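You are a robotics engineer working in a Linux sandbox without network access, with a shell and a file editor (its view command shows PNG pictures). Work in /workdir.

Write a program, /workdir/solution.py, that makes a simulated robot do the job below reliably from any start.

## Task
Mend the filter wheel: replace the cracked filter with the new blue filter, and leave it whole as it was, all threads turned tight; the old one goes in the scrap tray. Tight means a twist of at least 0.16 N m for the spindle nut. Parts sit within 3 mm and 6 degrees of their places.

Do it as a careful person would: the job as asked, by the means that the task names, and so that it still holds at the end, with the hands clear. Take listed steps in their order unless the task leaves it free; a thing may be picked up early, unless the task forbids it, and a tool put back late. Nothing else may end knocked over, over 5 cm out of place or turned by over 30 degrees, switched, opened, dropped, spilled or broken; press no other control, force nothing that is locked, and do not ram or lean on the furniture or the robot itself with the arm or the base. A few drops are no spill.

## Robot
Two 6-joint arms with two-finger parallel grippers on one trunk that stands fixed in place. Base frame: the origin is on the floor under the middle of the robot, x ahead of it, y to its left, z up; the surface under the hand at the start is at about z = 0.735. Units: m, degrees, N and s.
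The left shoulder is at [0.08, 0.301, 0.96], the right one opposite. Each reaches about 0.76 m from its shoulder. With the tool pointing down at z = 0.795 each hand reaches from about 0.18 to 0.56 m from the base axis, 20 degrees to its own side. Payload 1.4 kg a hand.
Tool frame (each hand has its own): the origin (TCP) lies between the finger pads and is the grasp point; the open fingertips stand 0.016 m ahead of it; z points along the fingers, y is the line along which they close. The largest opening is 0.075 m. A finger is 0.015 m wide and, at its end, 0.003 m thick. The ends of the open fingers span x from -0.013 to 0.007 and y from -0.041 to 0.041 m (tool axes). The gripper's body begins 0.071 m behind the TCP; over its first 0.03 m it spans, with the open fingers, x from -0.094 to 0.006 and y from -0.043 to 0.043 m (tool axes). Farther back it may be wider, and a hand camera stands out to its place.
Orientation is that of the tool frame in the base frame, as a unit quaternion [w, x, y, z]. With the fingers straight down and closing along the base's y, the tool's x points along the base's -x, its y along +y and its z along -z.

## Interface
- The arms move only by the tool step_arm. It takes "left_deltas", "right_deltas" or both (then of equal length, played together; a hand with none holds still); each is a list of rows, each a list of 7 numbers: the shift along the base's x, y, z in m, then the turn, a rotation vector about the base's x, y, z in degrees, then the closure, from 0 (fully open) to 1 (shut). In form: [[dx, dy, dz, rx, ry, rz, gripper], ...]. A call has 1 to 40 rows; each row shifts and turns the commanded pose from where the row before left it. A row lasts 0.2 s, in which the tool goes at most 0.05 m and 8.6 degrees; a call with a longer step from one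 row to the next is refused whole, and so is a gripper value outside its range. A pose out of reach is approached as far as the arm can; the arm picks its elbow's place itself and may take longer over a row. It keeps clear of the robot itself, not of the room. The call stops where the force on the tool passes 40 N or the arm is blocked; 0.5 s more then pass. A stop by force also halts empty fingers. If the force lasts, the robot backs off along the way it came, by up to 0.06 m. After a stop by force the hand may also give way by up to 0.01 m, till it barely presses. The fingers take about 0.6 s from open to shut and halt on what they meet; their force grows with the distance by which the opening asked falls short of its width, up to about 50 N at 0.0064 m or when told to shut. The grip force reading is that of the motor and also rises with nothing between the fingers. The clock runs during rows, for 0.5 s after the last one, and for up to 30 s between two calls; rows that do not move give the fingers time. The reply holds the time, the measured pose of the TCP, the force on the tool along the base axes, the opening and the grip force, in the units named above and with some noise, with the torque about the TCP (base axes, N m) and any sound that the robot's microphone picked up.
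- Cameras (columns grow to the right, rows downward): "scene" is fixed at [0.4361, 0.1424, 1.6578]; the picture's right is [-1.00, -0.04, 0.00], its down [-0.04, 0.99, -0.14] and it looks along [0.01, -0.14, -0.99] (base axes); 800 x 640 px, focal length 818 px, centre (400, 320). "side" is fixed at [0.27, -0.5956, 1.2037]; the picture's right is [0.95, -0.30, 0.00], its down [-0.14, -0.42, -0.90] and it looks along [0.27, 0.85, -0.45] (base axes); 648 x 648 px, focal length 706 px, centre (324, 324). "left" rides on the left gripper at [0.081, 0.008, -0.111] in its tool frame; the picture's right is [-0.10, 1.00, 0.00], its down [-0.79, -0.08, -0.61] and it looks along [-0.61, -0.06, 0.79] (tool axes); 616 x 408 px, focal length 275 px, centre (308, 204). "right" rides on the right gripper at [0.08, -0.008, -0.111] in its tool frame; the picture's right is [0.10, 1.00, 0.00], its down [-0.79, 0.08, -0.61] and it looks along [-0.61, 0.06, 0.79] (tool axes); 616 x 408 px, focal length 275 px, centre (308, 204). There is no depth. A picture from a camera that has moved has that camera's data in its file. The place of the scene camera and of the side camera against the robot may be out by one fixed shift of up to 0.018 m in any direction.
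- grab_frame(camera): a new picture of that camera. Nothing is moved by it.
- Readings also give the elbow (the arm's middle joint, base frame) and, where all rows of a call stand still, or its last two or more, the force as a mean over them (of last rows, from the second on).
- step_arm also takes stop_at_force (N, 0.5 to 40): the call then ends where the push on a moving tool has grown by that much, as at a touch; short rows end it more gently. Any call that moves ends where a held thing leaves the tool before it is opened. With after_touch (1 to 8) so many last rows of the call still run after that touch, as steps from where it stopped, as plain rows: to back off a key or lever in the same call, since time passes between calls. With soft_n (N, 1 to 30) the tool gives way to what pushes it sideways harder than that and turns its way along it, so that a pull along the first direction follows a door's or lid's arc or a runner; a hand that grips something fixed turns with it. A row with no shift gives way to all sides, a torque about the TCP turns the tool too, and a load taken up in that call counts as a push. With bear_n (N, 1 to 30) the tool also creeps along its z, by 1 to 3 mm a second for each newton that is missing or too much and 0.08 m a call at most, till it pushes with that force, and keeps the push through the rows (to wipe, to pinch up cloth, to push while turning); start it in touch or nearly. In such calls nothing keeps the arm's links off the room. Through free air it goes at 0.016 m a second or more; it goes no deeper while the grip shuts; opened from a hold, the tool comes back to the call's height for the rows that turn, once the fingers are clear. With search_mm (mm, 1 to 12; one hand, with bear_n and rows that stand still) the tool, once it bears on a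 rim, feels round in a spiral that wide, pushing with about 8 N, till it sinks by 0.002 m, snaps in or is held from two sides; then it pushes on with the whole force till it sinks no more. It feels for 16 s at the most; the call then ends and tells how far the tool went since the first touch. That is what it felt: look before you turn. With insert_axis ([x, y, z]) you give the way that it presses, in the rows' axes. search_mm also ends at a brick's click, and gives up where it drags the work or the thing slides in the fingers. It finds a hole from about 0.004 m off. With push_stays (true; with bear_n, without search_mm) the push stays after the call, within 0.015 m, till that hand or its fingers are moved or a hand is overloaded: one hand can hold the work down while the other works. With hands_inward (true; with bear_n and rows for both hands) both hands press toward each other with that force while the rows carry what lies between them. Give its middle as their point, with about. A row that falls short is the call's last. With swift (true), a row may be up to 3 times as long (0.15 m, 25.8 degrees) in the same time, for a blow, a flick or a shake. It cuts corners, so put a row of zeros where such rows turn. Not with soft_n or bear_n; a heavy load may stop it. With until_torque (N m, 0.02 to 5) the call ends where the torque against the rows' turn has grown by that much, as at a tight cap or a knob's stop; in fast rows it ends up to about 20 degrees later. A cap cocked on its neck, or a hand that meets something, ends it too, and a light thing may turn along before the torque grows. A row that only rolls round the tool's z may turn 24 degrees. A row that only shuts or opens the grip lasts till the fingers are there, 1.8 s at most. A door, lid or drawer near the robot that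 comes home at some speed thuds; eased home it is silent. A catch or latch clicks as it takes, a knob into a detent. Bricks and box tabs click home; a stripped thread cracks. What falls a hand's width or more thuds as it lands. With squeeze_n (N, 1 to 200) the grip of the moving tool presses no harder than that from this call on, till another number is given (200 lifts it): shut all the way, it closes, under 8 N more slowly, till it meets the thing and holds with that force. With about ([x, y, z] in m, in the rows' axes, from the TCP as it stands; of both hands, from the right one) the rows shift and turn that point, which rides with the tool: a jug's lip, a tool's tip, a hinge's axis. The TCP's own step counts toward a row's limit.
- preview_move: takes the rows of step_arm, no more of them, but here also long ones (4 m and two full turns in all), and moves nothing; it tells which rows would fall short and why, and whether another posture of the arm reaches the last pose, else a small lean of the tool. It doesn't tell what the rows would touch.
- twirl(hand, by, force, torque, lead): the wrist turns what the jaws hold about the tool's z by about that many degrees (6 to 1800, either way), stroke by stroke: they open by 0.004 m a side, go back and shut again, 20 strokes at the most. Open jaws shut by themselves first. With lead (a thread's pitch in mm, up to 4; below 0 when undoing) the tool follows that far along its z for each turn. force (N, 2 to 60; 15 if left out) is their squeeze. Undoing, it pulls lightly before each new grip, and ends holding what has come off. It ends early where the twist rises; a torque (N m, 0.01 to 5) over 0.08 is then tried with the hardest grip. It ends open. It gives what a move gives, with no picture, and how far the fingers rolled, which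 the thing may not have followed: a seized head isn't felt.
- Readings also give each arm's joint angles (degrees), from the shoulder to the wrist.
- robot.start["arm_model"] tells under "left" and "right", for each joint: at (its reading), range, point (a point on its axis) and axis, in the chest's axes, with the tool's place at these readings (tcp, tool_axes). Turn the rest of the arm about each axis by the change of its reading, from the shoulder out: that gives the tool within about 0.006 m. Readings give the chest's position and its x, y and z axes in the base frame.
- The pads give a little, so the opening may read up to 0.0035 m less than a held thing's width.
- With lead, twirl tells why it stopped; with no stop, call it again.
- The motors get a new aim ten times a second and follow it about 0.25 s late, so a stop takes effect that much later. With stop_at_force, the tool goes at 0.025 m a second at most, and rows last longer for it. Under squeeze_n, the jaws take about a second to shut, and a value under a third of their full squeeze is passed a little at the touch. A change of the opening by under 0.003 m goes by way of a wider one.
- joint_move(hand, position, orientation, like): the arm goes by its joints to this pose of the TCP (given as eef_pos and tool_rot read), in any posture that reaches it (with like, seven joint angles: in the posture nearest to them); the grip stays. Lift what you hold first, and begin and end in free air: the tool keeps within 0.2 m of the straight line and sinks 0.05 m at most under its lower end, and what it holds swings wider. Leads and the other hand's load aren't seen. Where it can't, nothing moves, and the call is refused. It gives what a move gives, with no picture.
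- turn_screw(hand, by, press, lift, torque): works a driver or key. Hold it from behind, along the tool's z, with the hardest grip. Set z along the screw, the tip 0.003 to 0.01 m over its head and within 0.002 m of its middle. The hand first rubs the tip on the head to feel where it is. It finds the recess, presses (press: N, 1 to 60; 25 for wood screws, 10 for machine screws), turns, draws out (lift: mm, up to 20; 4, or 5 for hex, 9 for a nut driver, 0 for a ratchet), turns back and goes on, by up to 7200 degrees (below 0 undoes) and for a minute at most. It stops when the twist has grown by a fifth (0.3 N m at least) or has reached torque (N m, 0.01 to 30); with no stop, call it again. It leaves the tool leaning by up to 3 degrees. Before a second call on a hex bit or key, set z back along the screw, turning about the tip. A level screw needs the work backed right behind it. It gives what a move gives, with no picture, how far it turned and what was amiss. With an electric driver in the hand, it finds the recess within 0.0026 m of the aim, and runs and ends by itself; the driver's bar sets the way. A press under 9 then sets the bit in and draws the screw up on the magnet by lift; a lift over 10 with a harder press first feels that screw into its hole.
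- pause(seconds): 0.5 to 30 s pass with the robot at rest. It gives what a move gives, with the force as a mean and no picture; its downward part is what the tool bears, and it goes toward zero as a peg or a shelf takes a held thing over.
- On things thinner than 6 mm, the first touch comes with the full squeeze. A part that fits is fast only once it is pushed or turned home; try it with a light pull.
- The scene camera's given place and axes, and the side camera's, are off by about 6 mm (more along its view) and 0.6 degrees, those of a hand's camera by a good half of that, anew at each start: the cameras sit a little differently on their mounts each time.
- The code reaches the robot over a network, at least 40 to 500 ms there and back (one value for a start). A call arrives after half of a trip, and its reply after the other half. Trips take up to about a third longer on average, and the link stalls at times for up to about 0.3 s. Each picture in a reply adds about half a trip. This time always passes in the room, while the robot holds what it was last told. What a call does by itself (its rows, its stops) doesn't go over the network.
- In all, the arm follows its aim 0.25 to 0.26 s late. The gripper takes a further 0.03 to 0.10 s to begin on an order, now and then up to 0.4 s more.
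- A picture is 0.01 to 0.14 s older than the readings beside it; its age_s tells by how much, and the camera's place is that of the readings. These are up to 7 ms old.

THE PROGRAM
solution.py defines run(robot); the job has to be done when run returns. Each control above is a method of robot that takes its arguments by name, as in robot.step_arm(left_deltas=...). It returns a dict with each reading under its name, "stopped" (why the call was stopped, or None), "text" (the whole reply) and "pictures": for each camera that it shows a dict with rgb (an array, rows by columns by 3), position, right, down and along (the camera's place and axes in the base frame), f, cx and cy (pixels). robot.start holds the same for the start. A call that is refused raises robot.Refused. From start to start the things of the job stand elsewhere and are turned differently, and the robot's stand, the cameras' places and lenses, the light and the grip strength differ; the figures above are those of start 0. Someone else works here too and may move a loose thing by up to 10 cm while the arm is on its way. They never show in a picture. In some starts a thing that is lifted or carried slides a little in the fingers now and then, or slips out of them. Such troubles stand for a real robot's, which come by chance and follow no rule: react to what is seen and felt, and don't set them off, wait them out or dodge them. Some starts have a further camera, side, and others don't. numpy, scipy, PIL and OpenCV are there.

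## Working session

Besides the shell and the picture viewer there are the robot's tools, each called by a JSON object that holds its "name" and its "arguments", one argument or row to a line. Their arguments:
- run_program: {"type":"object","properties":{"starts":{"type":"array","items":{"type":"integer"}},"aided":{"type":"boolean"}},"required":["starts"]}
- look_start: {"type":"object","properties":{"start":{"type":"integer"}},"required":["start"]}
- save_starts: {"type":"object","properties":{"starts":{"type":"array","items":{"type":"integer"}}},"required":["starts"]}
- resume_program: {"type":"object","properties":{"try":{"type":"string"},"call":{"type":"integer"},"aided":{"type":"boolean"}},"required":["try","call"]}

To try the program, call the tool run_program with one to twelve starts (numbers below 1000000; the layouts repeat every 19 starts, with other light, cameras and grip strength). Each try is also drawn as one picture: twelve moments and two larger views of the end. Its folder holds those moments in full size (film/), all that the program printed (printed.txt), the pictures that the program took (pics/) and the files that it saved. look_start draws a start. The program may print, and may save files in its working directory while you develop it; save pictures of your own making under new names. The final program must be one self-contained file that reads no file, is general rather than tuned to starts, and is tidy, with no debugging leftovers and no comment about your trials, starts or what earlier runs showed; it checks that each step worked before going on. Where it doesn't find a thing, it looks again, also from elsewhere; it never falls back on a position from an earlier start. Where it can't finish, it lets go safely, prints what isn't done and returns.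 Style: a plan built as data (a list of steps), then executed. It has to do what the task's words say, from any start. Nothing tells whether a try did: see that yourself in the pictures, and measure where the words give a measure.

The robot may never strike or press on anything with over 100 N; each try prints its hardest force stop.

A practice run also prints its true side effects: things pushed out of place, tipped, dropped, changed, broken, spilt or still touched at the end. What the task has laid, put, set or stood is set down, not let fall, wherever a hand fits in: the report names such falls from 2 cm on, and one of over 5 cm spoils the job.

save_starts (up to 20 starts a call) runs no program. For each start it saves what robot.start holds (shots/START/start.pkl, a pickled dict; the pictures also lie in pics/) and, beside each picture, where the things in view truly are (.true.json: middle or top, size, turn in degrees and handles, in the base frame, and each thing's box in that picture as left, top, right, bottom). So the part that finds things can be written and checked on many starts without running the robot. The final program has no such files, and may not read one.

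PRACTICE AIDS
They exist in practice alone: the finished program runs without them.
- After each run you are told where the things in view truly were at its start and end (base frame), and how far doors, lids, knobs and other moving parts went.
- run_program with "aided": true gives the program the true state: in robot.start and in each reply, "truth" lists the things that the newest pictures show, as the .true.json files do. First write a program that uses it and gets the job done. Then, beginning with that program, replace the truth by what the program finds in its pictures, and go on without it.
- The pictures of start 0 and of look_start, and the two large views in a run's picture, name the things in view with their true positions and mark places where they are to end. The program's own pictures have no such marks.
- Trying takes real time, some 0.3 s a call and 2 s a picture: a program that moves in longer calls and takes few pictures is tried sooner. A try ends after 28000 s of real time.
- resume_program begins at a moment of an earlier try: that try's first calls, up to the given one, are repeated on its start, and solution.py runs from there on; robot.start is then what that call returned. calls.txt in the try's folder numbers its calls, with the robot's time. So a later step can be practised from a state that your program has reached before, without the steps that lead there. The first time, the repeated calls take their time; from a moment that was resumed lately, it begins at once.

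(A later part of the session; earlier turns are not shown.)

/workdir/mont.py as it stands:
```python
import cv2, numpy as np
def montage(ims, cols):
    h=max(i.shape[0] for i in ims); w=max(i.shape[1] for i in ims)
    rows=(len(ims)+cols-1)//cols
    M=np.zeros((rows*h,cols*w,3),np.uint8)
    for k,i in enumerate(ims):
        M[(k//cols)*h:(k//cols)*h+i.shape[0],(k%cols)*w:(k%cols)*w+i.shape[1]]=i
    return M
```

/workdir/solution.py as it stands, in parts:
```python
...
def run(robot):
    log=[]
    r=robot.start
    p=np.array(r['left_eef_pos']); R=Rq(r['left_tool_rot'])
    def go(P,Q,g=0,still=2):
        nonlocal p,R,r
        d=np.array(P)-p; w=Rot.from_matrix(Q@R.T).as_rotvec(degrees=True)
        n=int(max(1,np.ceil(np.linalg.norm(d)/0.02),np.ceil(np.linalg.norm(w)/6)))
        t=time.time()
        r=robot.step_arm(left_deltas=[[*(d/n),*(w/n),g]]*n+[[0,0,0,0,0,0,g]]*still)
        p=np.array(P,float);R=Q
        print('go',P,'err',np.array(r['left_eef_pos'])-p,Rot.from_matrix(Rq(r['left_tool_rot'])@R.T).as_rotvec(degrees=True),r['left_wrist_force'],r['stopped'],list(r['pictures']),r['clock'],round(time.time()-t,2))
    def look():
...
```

View /workdir/v/a.png

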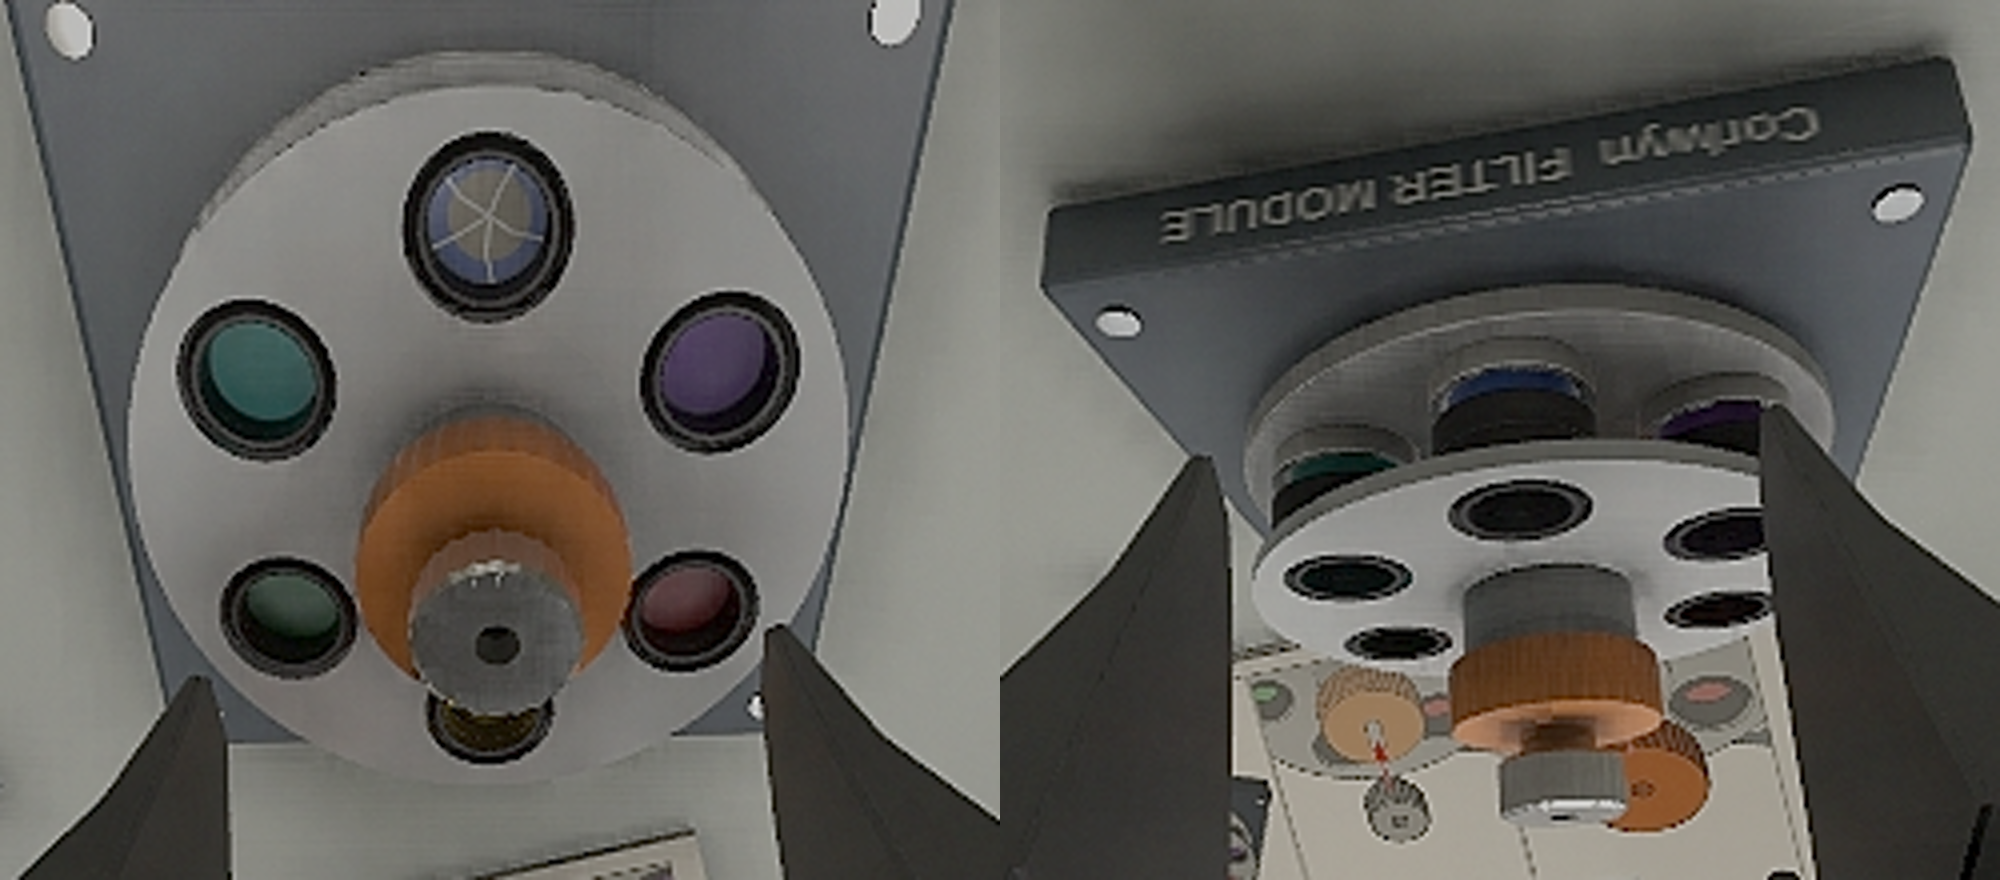

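```bash
cd /workdir; cat > trk.py <<'E'
import numpy as np, cv2
from scipy.spatial.transform import Rotation as Rot
from scipy.ndimage import map_coordinates
def Rq(q): return Rot.from_quat([q[1],q[2],q[3],q[0]]).as_matrix()
def Rz(a): return Rot.from_euler('z',a,degrees=True).as_matrix()
def T(R=np.eye(3),p=(0,0,0)):
    M=np.eye(4);M[:3,:3]=R;M[:3,3]=p;return M
def ap(M,P): return P@M[:3,:3].T+M[:3,3]
inv=np.linalg.inv
def camT(pic):
    R=np.array([pic['right'],pic['down'],pic['along']]).T
    return T(Rot.from_matrix(R).as_matrix(),pic['position'])
def proj(pic,Pc,k1=0,fs=1):
    n=Pc[:,:2]/Pc[:,2:3]
    n=n*(1+k1*(n**2).sum(1,keepdims=True))
    return n*pic['f']*fs+[pic['cx']-.5,pic['cy']-.5]
def circle(x,y,z,r,n):
    a=np.arange(n)*2*np.pi/n
    return np.c_[x+r*np.cos(a),y+r*np.sin(a),np.full(n,z)],np.c_[-np.sin(a),np.cos(a),np.zeros(n)]
def line(a,b,n):
    a=np.array(a,float);b=np.array(b,float);t=(np.arange(n)+.5)/n
    return a+t[:,None]*(b-a),np.tile((b-a)/np.linalg.norm(b-a),(n,1))
def hidden(P,eye,cyls,eps=0.0006):
    d=eye-P;h=np.zeros(len(P),bool)
    for x,y,r,z0,z1 in cyls:
        t0=np.clip((z0+eps-P[:,2])/d[:,2],0,1);t1=np.clip((z1-eps-P[:,2])/d[:,2],0,1)
        q=P[:,:2]-[x,y]
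        t=np.clip(-(q*d[:,:2]).sum(1)/(d[:,:2]**2).sum(1),t0,t1)
        h|=(t1>t0)&(np.linalg.norm(q+t[:,None]*d[:,:2],axis=1)<r-eps)
    return h
def edges(img,uv,nr,W):
    s=np.arange(-W-1,W+1.01,0.5)
    tg=np.c_[-nr[:,1],nr[:,0]]
    prof=0
    for o in(-.7,0,.7):
        Q=(uv[:,None]+s[None,:,None]*nr[:,None]+o*tg[:,None]).astype(np.float32)
        prof=prof+cv2.remap(img,Q[...,0],Q[...,1],cv2.INTER_CUBIC)/3
    g=np.linalg.norm(prof[:,2:]-prof[:,:-2],axis=2);s=s[1:-1]
    pk=(g[:,1:-1]>=g[:,:-2])&(g[:,1:-1]>=g[:,2:])
    sc=np.where(pk,g[:,1:-1]*np.exp(-.5*(s[1:-1]/(W*.8))**2),0)
    k=sc.argmax(1)+1;i=np.arange(len(k))
    a,b,c=g[i,k-1],g[i,k],g[i,k+1]
    return s[k]+.25*(a-c)/np.minimum(a-2*b+c,-1e-6),np.where(sc.max(1)>0,b,0)
E
cat > ba.py <<'E'
import pickle,sys
from trk import *
from mont import *
from scipy.optimize import least_squares
np.set_printoptions(precision=4,suppress=True,linewidth=200)
L=pickle.load(open('runs/002_start0/log.pkl','rb'))
D=dict(zp=.02,half=.08,a=.068,zs=.0215,rs=.004,rw=.064,zw=.032,zc=.060,rc=.064,rh=.0125,rp=.022,zpu=.090,rn=.013,zn=.108,k1=0.,fs=1.)
def model(D):
    E={}
    h=D['half'];zp=D['zp']
    c=[(-h,-h),(h,-h),(h,h),(-h,h)]
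    for i in range(4):
        E['plate%d'%i]=line((*c[i],zp),(*c[(i+1)%4],zp),30)
        E['screw%d'%i]=circle(np.sign(c[i][0])*D['a'],np.sign(c[i][1])*D['a'],D['zs'],D['rs'],12)
    E['cover']=circle(0,0,D['zc'],D['rc'],90)
    for k in range(6):
        a=np.radians(30+60*k);E['hole%d'%k]=circle(.045*np.cos(a),.045*np.sin(a),D['zc'],D['rh'],30)
    E['pulley']=circle(0,0,D['zpu'],D['rp'],40)
    E['nut']=circle(0,0,D['zn'],D['rn'],30)
    names=np.concatenate([[k]*len(v[0]) for k,v in E.items()])
    return np.vstack([v[0] for v in E.values()]),np.vstack([v[1] for v in E.values()]),names
CY=[(0,0,.064,.056,.060),(0,0,.064,.026,.032),(0,0,.018,.06,.076),(0,0,.022,.076,.09),(0,0,.013,.097,.108)]
W=T(Rz(-94),(.49,.202,.735))
use=[0,1,2,3,5,6,7,8,9,10]
pics=[L[i]['pictures']['left'] for i in use]
X=[inv(camT(p))@W for p in pics]
imgs=[cv2.GaussianBlur(p['rgb'].astype(np.float32),(0,0),.6) for p in pics]
def fmask(i):
    m=np.zeros((408,616),np.uint8); 
    s=30 if use[i]==3 else 0
    cv2.fillPoly(m,[np.array([(236+s,162),(251+s,162),(254+s,300),(378-s,300),(376-s,150),(392-s,150),(540,290),(540,408),(110,408),(120,285)])],1);return m
def meas(i,X,D,Wd):
    P,Tn,names=model(D);p=pics[i]
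    uv=proj(p,ap(X,P),D['k1'],D['fs']);t=proj(p,ap(X,P+1e-4*Tn),D['k1'],D['fs'])-uv;t/=np.linalg.norm(t,axis=1,keepdims=True);nr=np.c_[t[:,1],-t[:,0]]
    ok=~hidden(P,inv(X)[:3,3],CY)&(uv>4).all(1)&(uv<[611,403]).all(1)
    ok[ok]&=fmask(i)[uv[ok,1].astype(int),uv[ok,0].astype(int)]==0
    s,g=edges(imgs[i],uv,nr,Wd);ok&=g>8
    return ok,uv+s[:,None]*nr,nr,g
def upd(X,v): return X@T(Rot.from_rotvec(v[:3]).as_matrix(),v[3:6])
for i in range(len(pics)):
    best=None
    for dx in np.arange(-.012,.0121,.003):
      for dy in np.arange(-.012,.0121,.003):
        Y=X[i]@T(p=(dx,dy,0));ok,q,nr,g=meas(i,Y,D,2);sc=np.minimum(g,40)[ok].sum()
        if best is None or sc>best[0]:best=(sc,Y)
    X[i]=best[1]
    for Wd in(5,4,3,3,2,2):
        ok,q,nr,g=meas(i,X[i],D,Wd);P=model(D)[0][ok]
        r=least_squares(lambda v:((proj(pics[i],ap(upd(X[i],v),P))-q[ok])*nr[ok]).sum(1),np.zeros(6),loss='cauchy',f_scale=Wd/4)
        X[i]=upd(X[i],r.x)
free=['zp','half','a','zs','rs','rc','rh','rp','zpu','rn','zn']+sys.argv[1:]
for Wd in(3,2,2,2,1.5):
    M=[meas(i,X[i],D,Wd) for i in range(len(pics))]
    def res(v):
        d=dict(D);d.update(zip(free,v[:len(free)]));P=model(d)[0];o=[]
        for i,(ok,q,nr,g) in enumerate(M):
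            o.append(((proj(pics[i],ap(upd(X[i],v[len(free)+6*i:][:6]),P[ok]),d['k1'],d['fs'])-q[ok])*nr[ok]).sum(1))
        return np.concatenate(o)
    r=least_squares(res,np.r_[[D[k] for k in free],np.zeros(6*len(pics))],loss='cauchy',f_scale=.3,x_scale='jac')
    D.update(zip(free,r.x));X=[upd(X[i],r.x[len(free)+6*i:][:6]) for i in range(len(pics))]
print({k:round(float(v),5) for k,v in D.items()},np.median(abs(r.fun)))
ims=[]
for i in range(len(pics)):
    mv=L[use[i]]['move'];tool=T(Rq(mv['left_tool_rot']),mv['left_eef_pos'])
    TC=inv(tool)@camT(pics[i]); true=W@inv(X[i])@inv(TC)
    print(use[i],'tcp err mm',(true[:3,3]-tool[:3,3])*1e3,'rot',Rot.from_matrix(true[:3,:3]@tool[:3,:3].T).as_rotvec(degrees=True),TC[:3,3],Rot.from_matrix(TC[:3,:3]).as_rotvec(degrees=True))
    if use[i] in(2,9):
        im=cv2.resize(pics[i]['rgb'][:,:,::-1],None,fx=4,fy=4,interpolation=cv2.INTER_CUBIC)
        ok=M[i][0];uv=proj(pics[i],ap(X[i],model(D)[0]),D['k1'],D['fs'])
        for u in uv[ok]:cv2.circle(im,tuple(np.round(u*4+1.5).astype(int)),2,(0,255,0),-1)
        y=0 if use[i]==2 else 220
        ims.append(im[y:y+880,760:1760])
cv2.imwrite('v/a.png',montage(ims,2))
E
python3 ba.py k1 fs | head -1; python3 ba.py
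```

```text
{'zp': 0.01973, 'half': 0.08, 'a': 0.06909, 'zs': 0.02341, 'rs': 0.00377, 'rw': 0.064, 'zw': 0.032, 'zc': 0.06, 'rc': 0.06397, 'rh': 0.01331, 'rp': 0.02204, 'zpu': 0.09002, 'rn': 0.01295, 'zn': 0.10781, 'k1': -0.00336, 'fs': 0.99479} 0.08422363619375309
{'zp': 0.01986, 'half': 0.07988, 'a': 0.06897, 'zs': 0.02359, 'rs': 0.00377, 'rw': 0.064, 'zw': 0.032, 'zc': 0.06, 'rc': 0.06397, 'rh': 0.01331, 'rp': 0.02206, 'zpu': 0.08998, 'rn': 0.01297, 'zn': 0.10778, 'k1': 0.0, 'fs': 1.0} 0.08305777550067558
0 tcp err mm [ 1.9013 -3.3006  5.1072] rot [ 0.5584 -1.9989  0.8066] [ 0.0804  0.0085 -0.1107] [-28.5092 -31.2708  91.5795]
1 tcp err mm [ 1.3528 -5.2641  4.5496] rot [ 0.5877 -1.9132  0.5733] [ 0.0804  0.0085 -0.1109] [-28.5846 -31.3207  91.6826]
2 tcp err mm [ 1.2298 -5.0951  4.4772] rot [ 0.5931 -1.9044  0.5904] [ 0.0802  0.0085 -0.1106] [-28.4829 -31.3778  91.7061]
3 tcp err mm [ 1.3485 -4.9153  4.4698] rot [ 0.5883 -1.9266  0.5917] [ 0.0802  0.0083 -0.1107] [-28.5533 -31.2852  91.7532]
5 tcp err mm [ 3.176  -2.532   4.4208] rot [ 0.9321 -1.6532  0.5698] [ 0.0801  0.0082 -0.1107] [-28.5567 -31.3789  91.6647]
6 tcp err mm [-3.0044 -1.9931  5.8085] rot [ 0.1402 -1.6024  0.9017] [ 0.0812  0.0079 -0.1106] [-28.4248 -31.3613  91.6705]
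7 tcp err mm [-2.0468 -4.2704  7.2342] rot [-0.0653 -1.5906  0.7317] [ 0.081   0.0076 -0.1106] [-28.5757 -31.3057  91.7349]
8 tcp err mm [ 0.9849 -4.8334  4.6626] rot [ 0.626  -2.0235  0.5733] [ 0.0802  0.0082 -0.1109] [-28.5579 -31.3125  91.6672]
9 tcp err mm [10.9493  5.8815 -7.2248] rot [-1.6068 -4.333  -0.2497] [ 0.0803  0.0087 -0.1107] [-28.5262 -31.2322  91.6816]
10 tcp err mm [ 1.8661 -5.525   3.6438] rot [ 0.6483 -2.1383  0.532 ] [ 0.0805  0.0084 -0.1108] [-28.6231 -31.3383  91.77  ]
```

View /workdir/v/a.png

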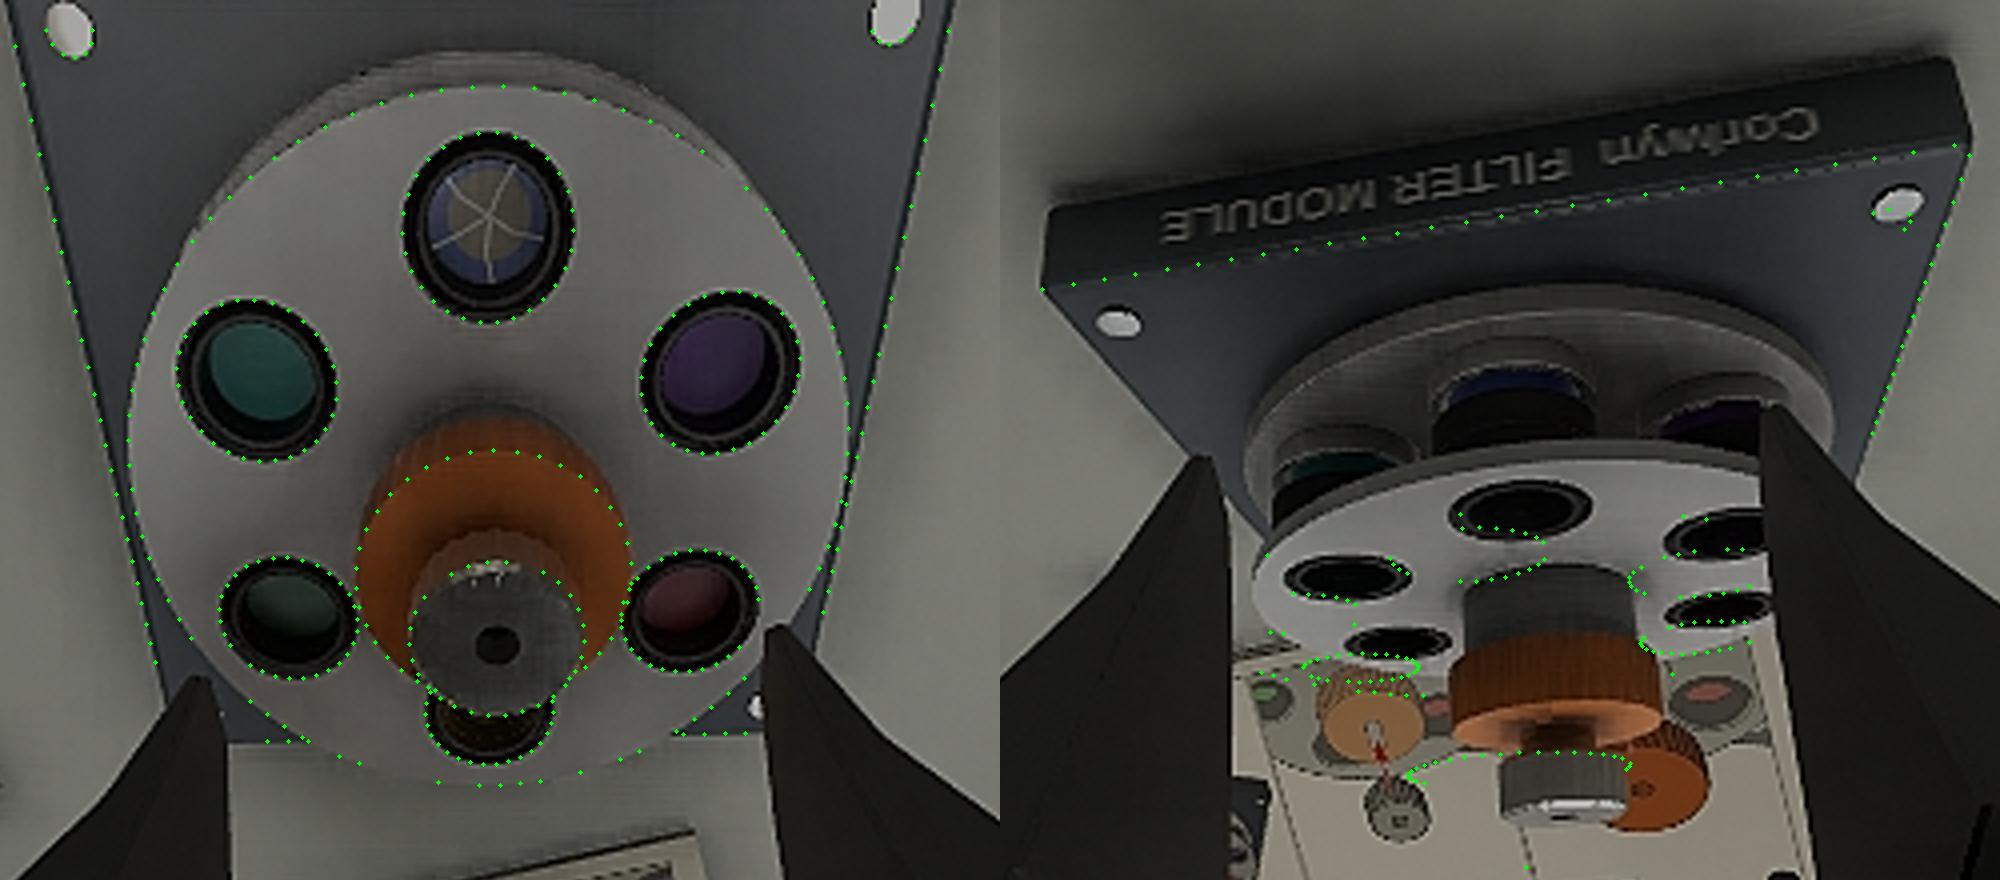

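```bash
cd /workdir; python3 -c "
import cv2,pickle,numpy as np
from mont import *
from trk import *
np.set_printoptions(precision=4,suppress=True,linewidth=200)
ims=[]
for s in range(19):
    st=pickle.load(open(f'shots/{s}/start.pkl','rb'))
    if s<5:
      for h in ['left','right']:
        TC=inv(T(Rq(st[h+'_tool_rot']),st[h+'_eef_pos']))@camT(st['pictures'][h])
        print(s,h,TC[:3,3],Rot.from_matrix(TC[:3,:3]).as_rotvec(degrees=True),st[h+'_grip_width'])
    if s in (1,2,4,6,9,12):
        i=st['pictures']['left']['rgb'][130:408,100:560,::-1]
        i=(255*(i/255.)**0.6).astype(np.uint8)
        ims.append(cv2.resize(i,None,fx=2,fy=2,interpolation=cv2.INTER_CUBIC))
cv2.imwrite('v/a.png',montage(ims,2))
"
```

```text
0 left [ 0.0809  0.0088 -0.1108] [-28.5639 -31.3849  91.6696] 0.0748
0 right [ 0.0806 -0.0079 -0.1104] [-30.7002 -27.6553  81.0181] 0.075
1 left [ 0.0797  0.007  -0.1105] [-28.3647 -31.311   91.7394] 0.0752
1 right [ 0.0799 -0.0078 -0.1104] [-30.4567 -27.7129  81.1464] 0.0752
2 left [ 0.0813  0.0083 -0.1109] [-28.4908 -31.1998  91.7059] 0.0751
2 right [ 0.0809 -0.0078 -0.1106] [-30.5785 -27.6968  81.1572] 0.0747
3 left [ 0.08    0.0081 -0.1107] [-28.4769 -31.3267  91.7804] 0.0753
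3 right [ 0.0802 -0.0072 -0.1107] [-30.5761 -27.6472  81.0992] 0.0749
4 left [ 0.0793  0.008  -0.1106] [-28.497  -31.2425  91.7566] 0.075
4 right [ 0.0801 -0.0074 -0.1102] [-30.5355 -27.6594  81.1467] 0.075
```

View /workdir/v/a.png

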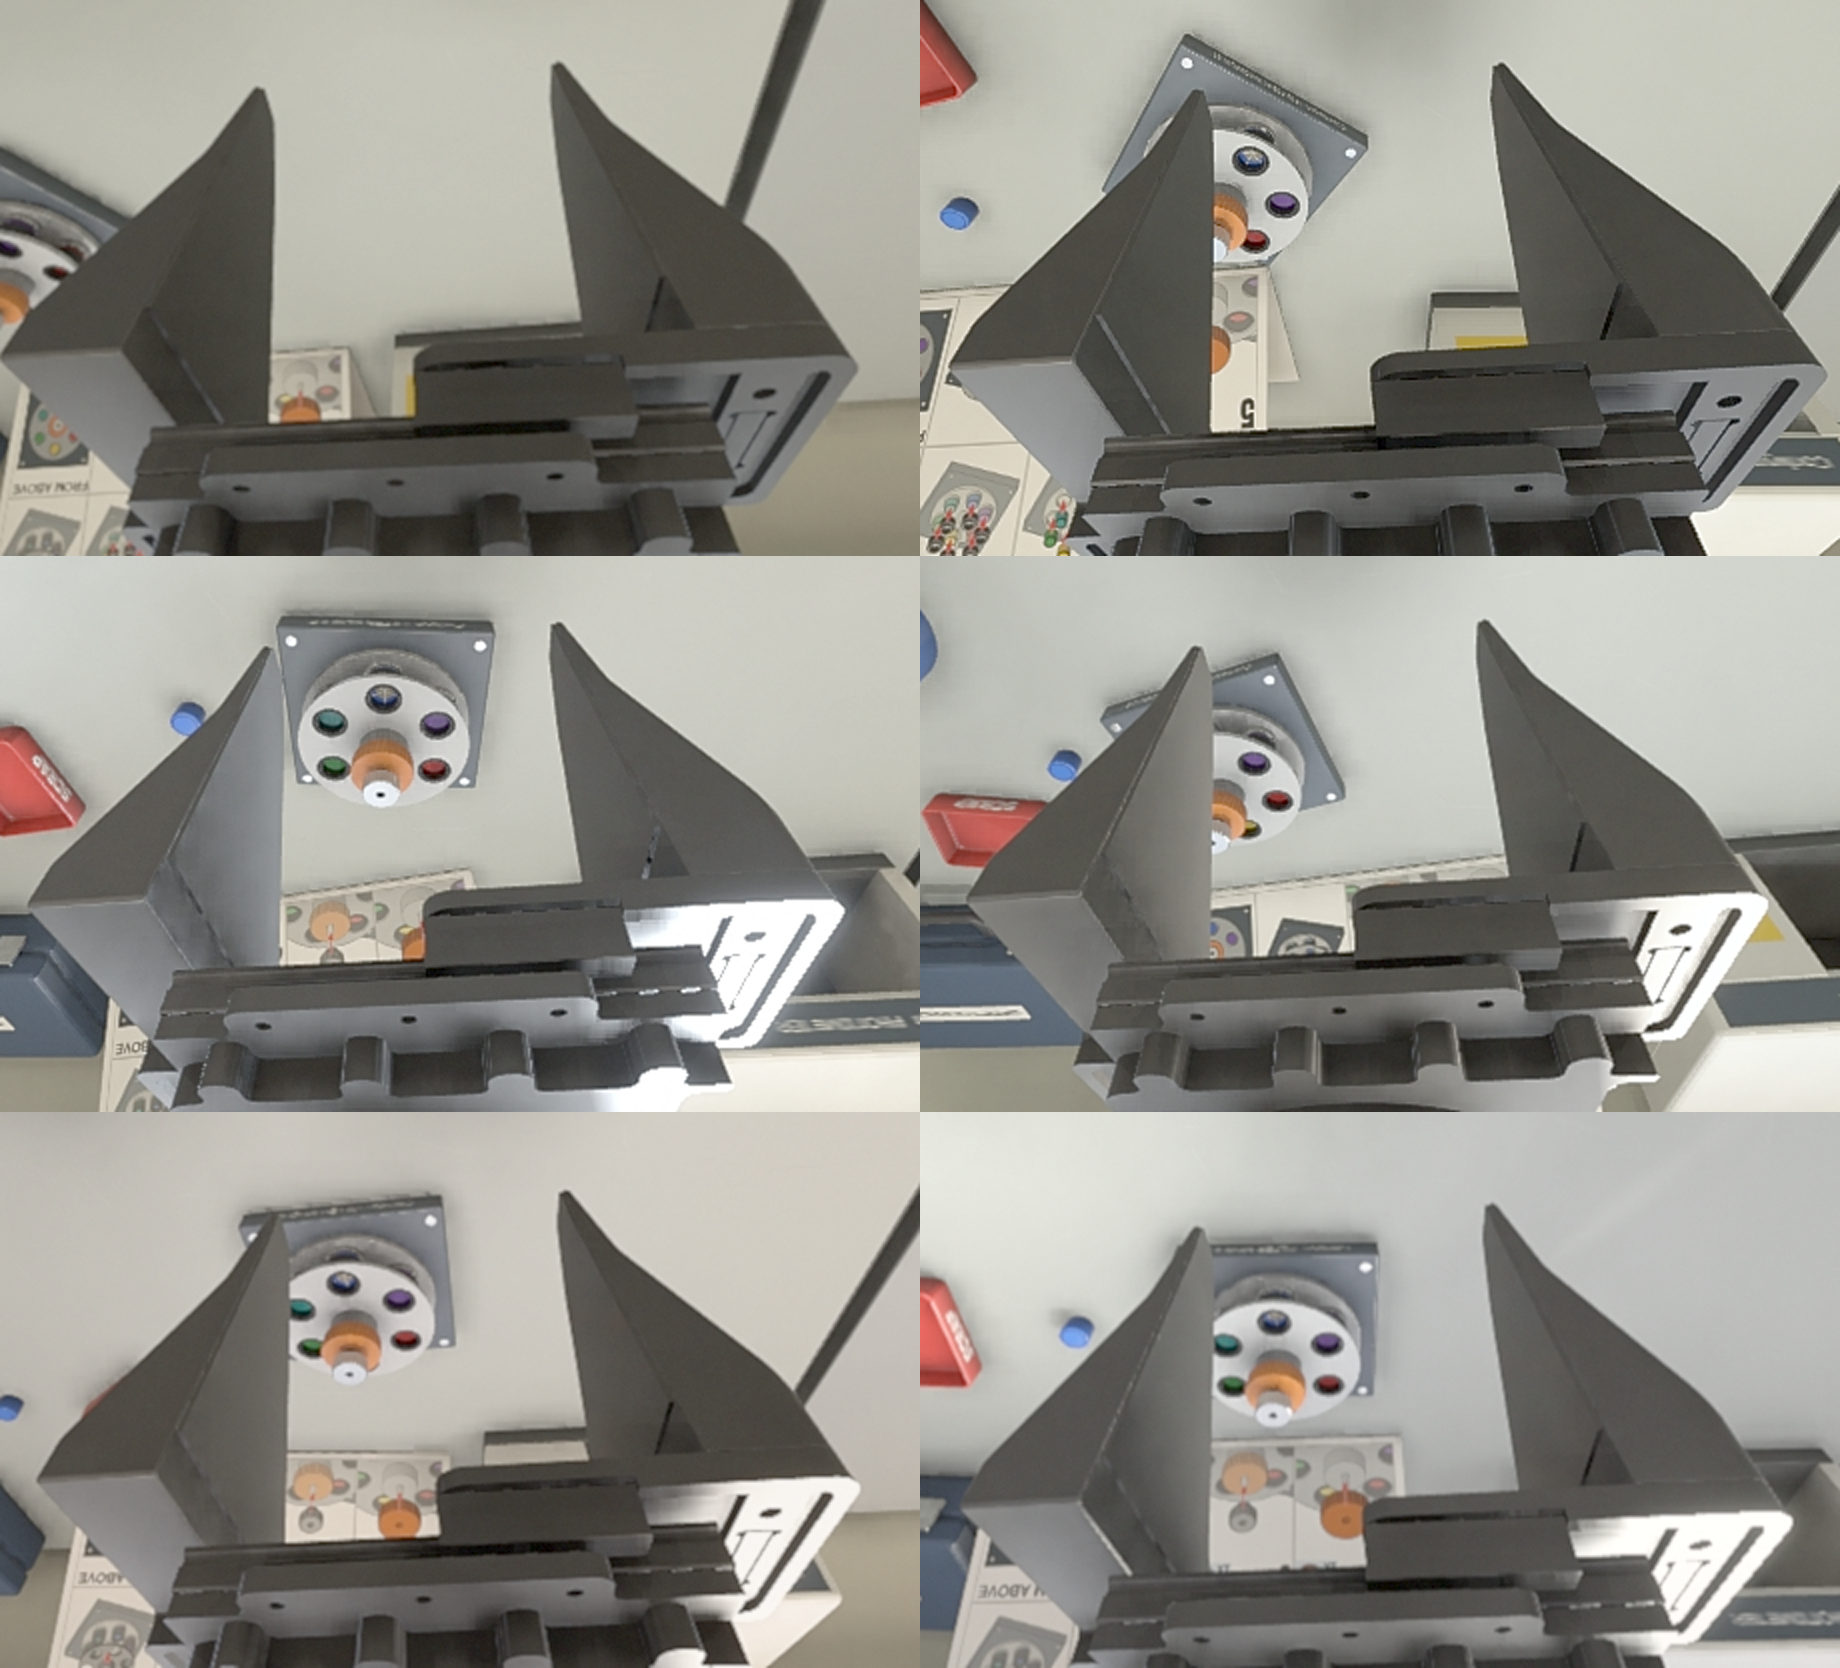

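```bash
cd /workdir; cat > solution.py <<'E'
import numpy as np, pickle, time
from scipy.spatial.transform import Rotation as Rot
np.set_printoptions(precision=2,suppress=True,linewidth=200)
def Rq(q): return Rot.from_quat([q[1],q[2],q[3],q[0]]).as_matrix()
def run(robot):
    log=[]
    r=robot.start
    dl=(np.array([0.26,0.33,0.86])-r['left_eef_pos']); dr=(np.array([0.26,-0.2,0.86])-r['right_eef_pos'])
    robot.step_arm(left_deltas=[[dl[0]/8,dl[1]/8,0,0,0,0,0]]*8+[[0,0,dl[2]/6,0,0,0,0]]*6,right_deltas=[[dr[0]/8,dr[1]/8,0,0,0,0,0]]*8+[[0,0,dr[2]/6,0,0,0,0]]*6)
    for g in (0,.3,.6,.9):
        r=robot.step_arm(left_deltas=[[0,0,0,0,0,0,g]]*3,right_deltas=[[0,0,0,0,0,0,g]]*3)
        for h in('left','right'):
            f=robot.grab_frame(camera=h)
            log.append((h,g,{k:v for k,v in r.items() if k!='pictures'},f['pictures'][h]))
        print(g,r['left_grip_width'],r['right_grip_width'])
    pickle.dump(log,open('log.pkl','wb'))
    p=np.array(r['left_eef_pos'])
    for d in ([1,0,0],[1,0,0],[1,0,0],[1,0,0],[-1,0,0],[-1,0,0],[-1,0,0],[-1,0,0],[0,1,0],[0,1,0],[0,1,0],[0,-1,0],[0,-1,0],[0,-1,0],[0,0,1],[0,0,1],[0,0,1],[0,0,-1],[0,0,-1],[0,0,-1],[0,0,-1],[0,0,0],[0,0,0]):
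        r=robot.step_arm(left_deltas=[[*(np.array(d)*1e-3),0,0,0,.9]])
        print(d,(np.array(r['left_eef_pos'])-p)*1e3,r['left_wrist_force'],r['clock'])
E
```

```text
(no output)
```

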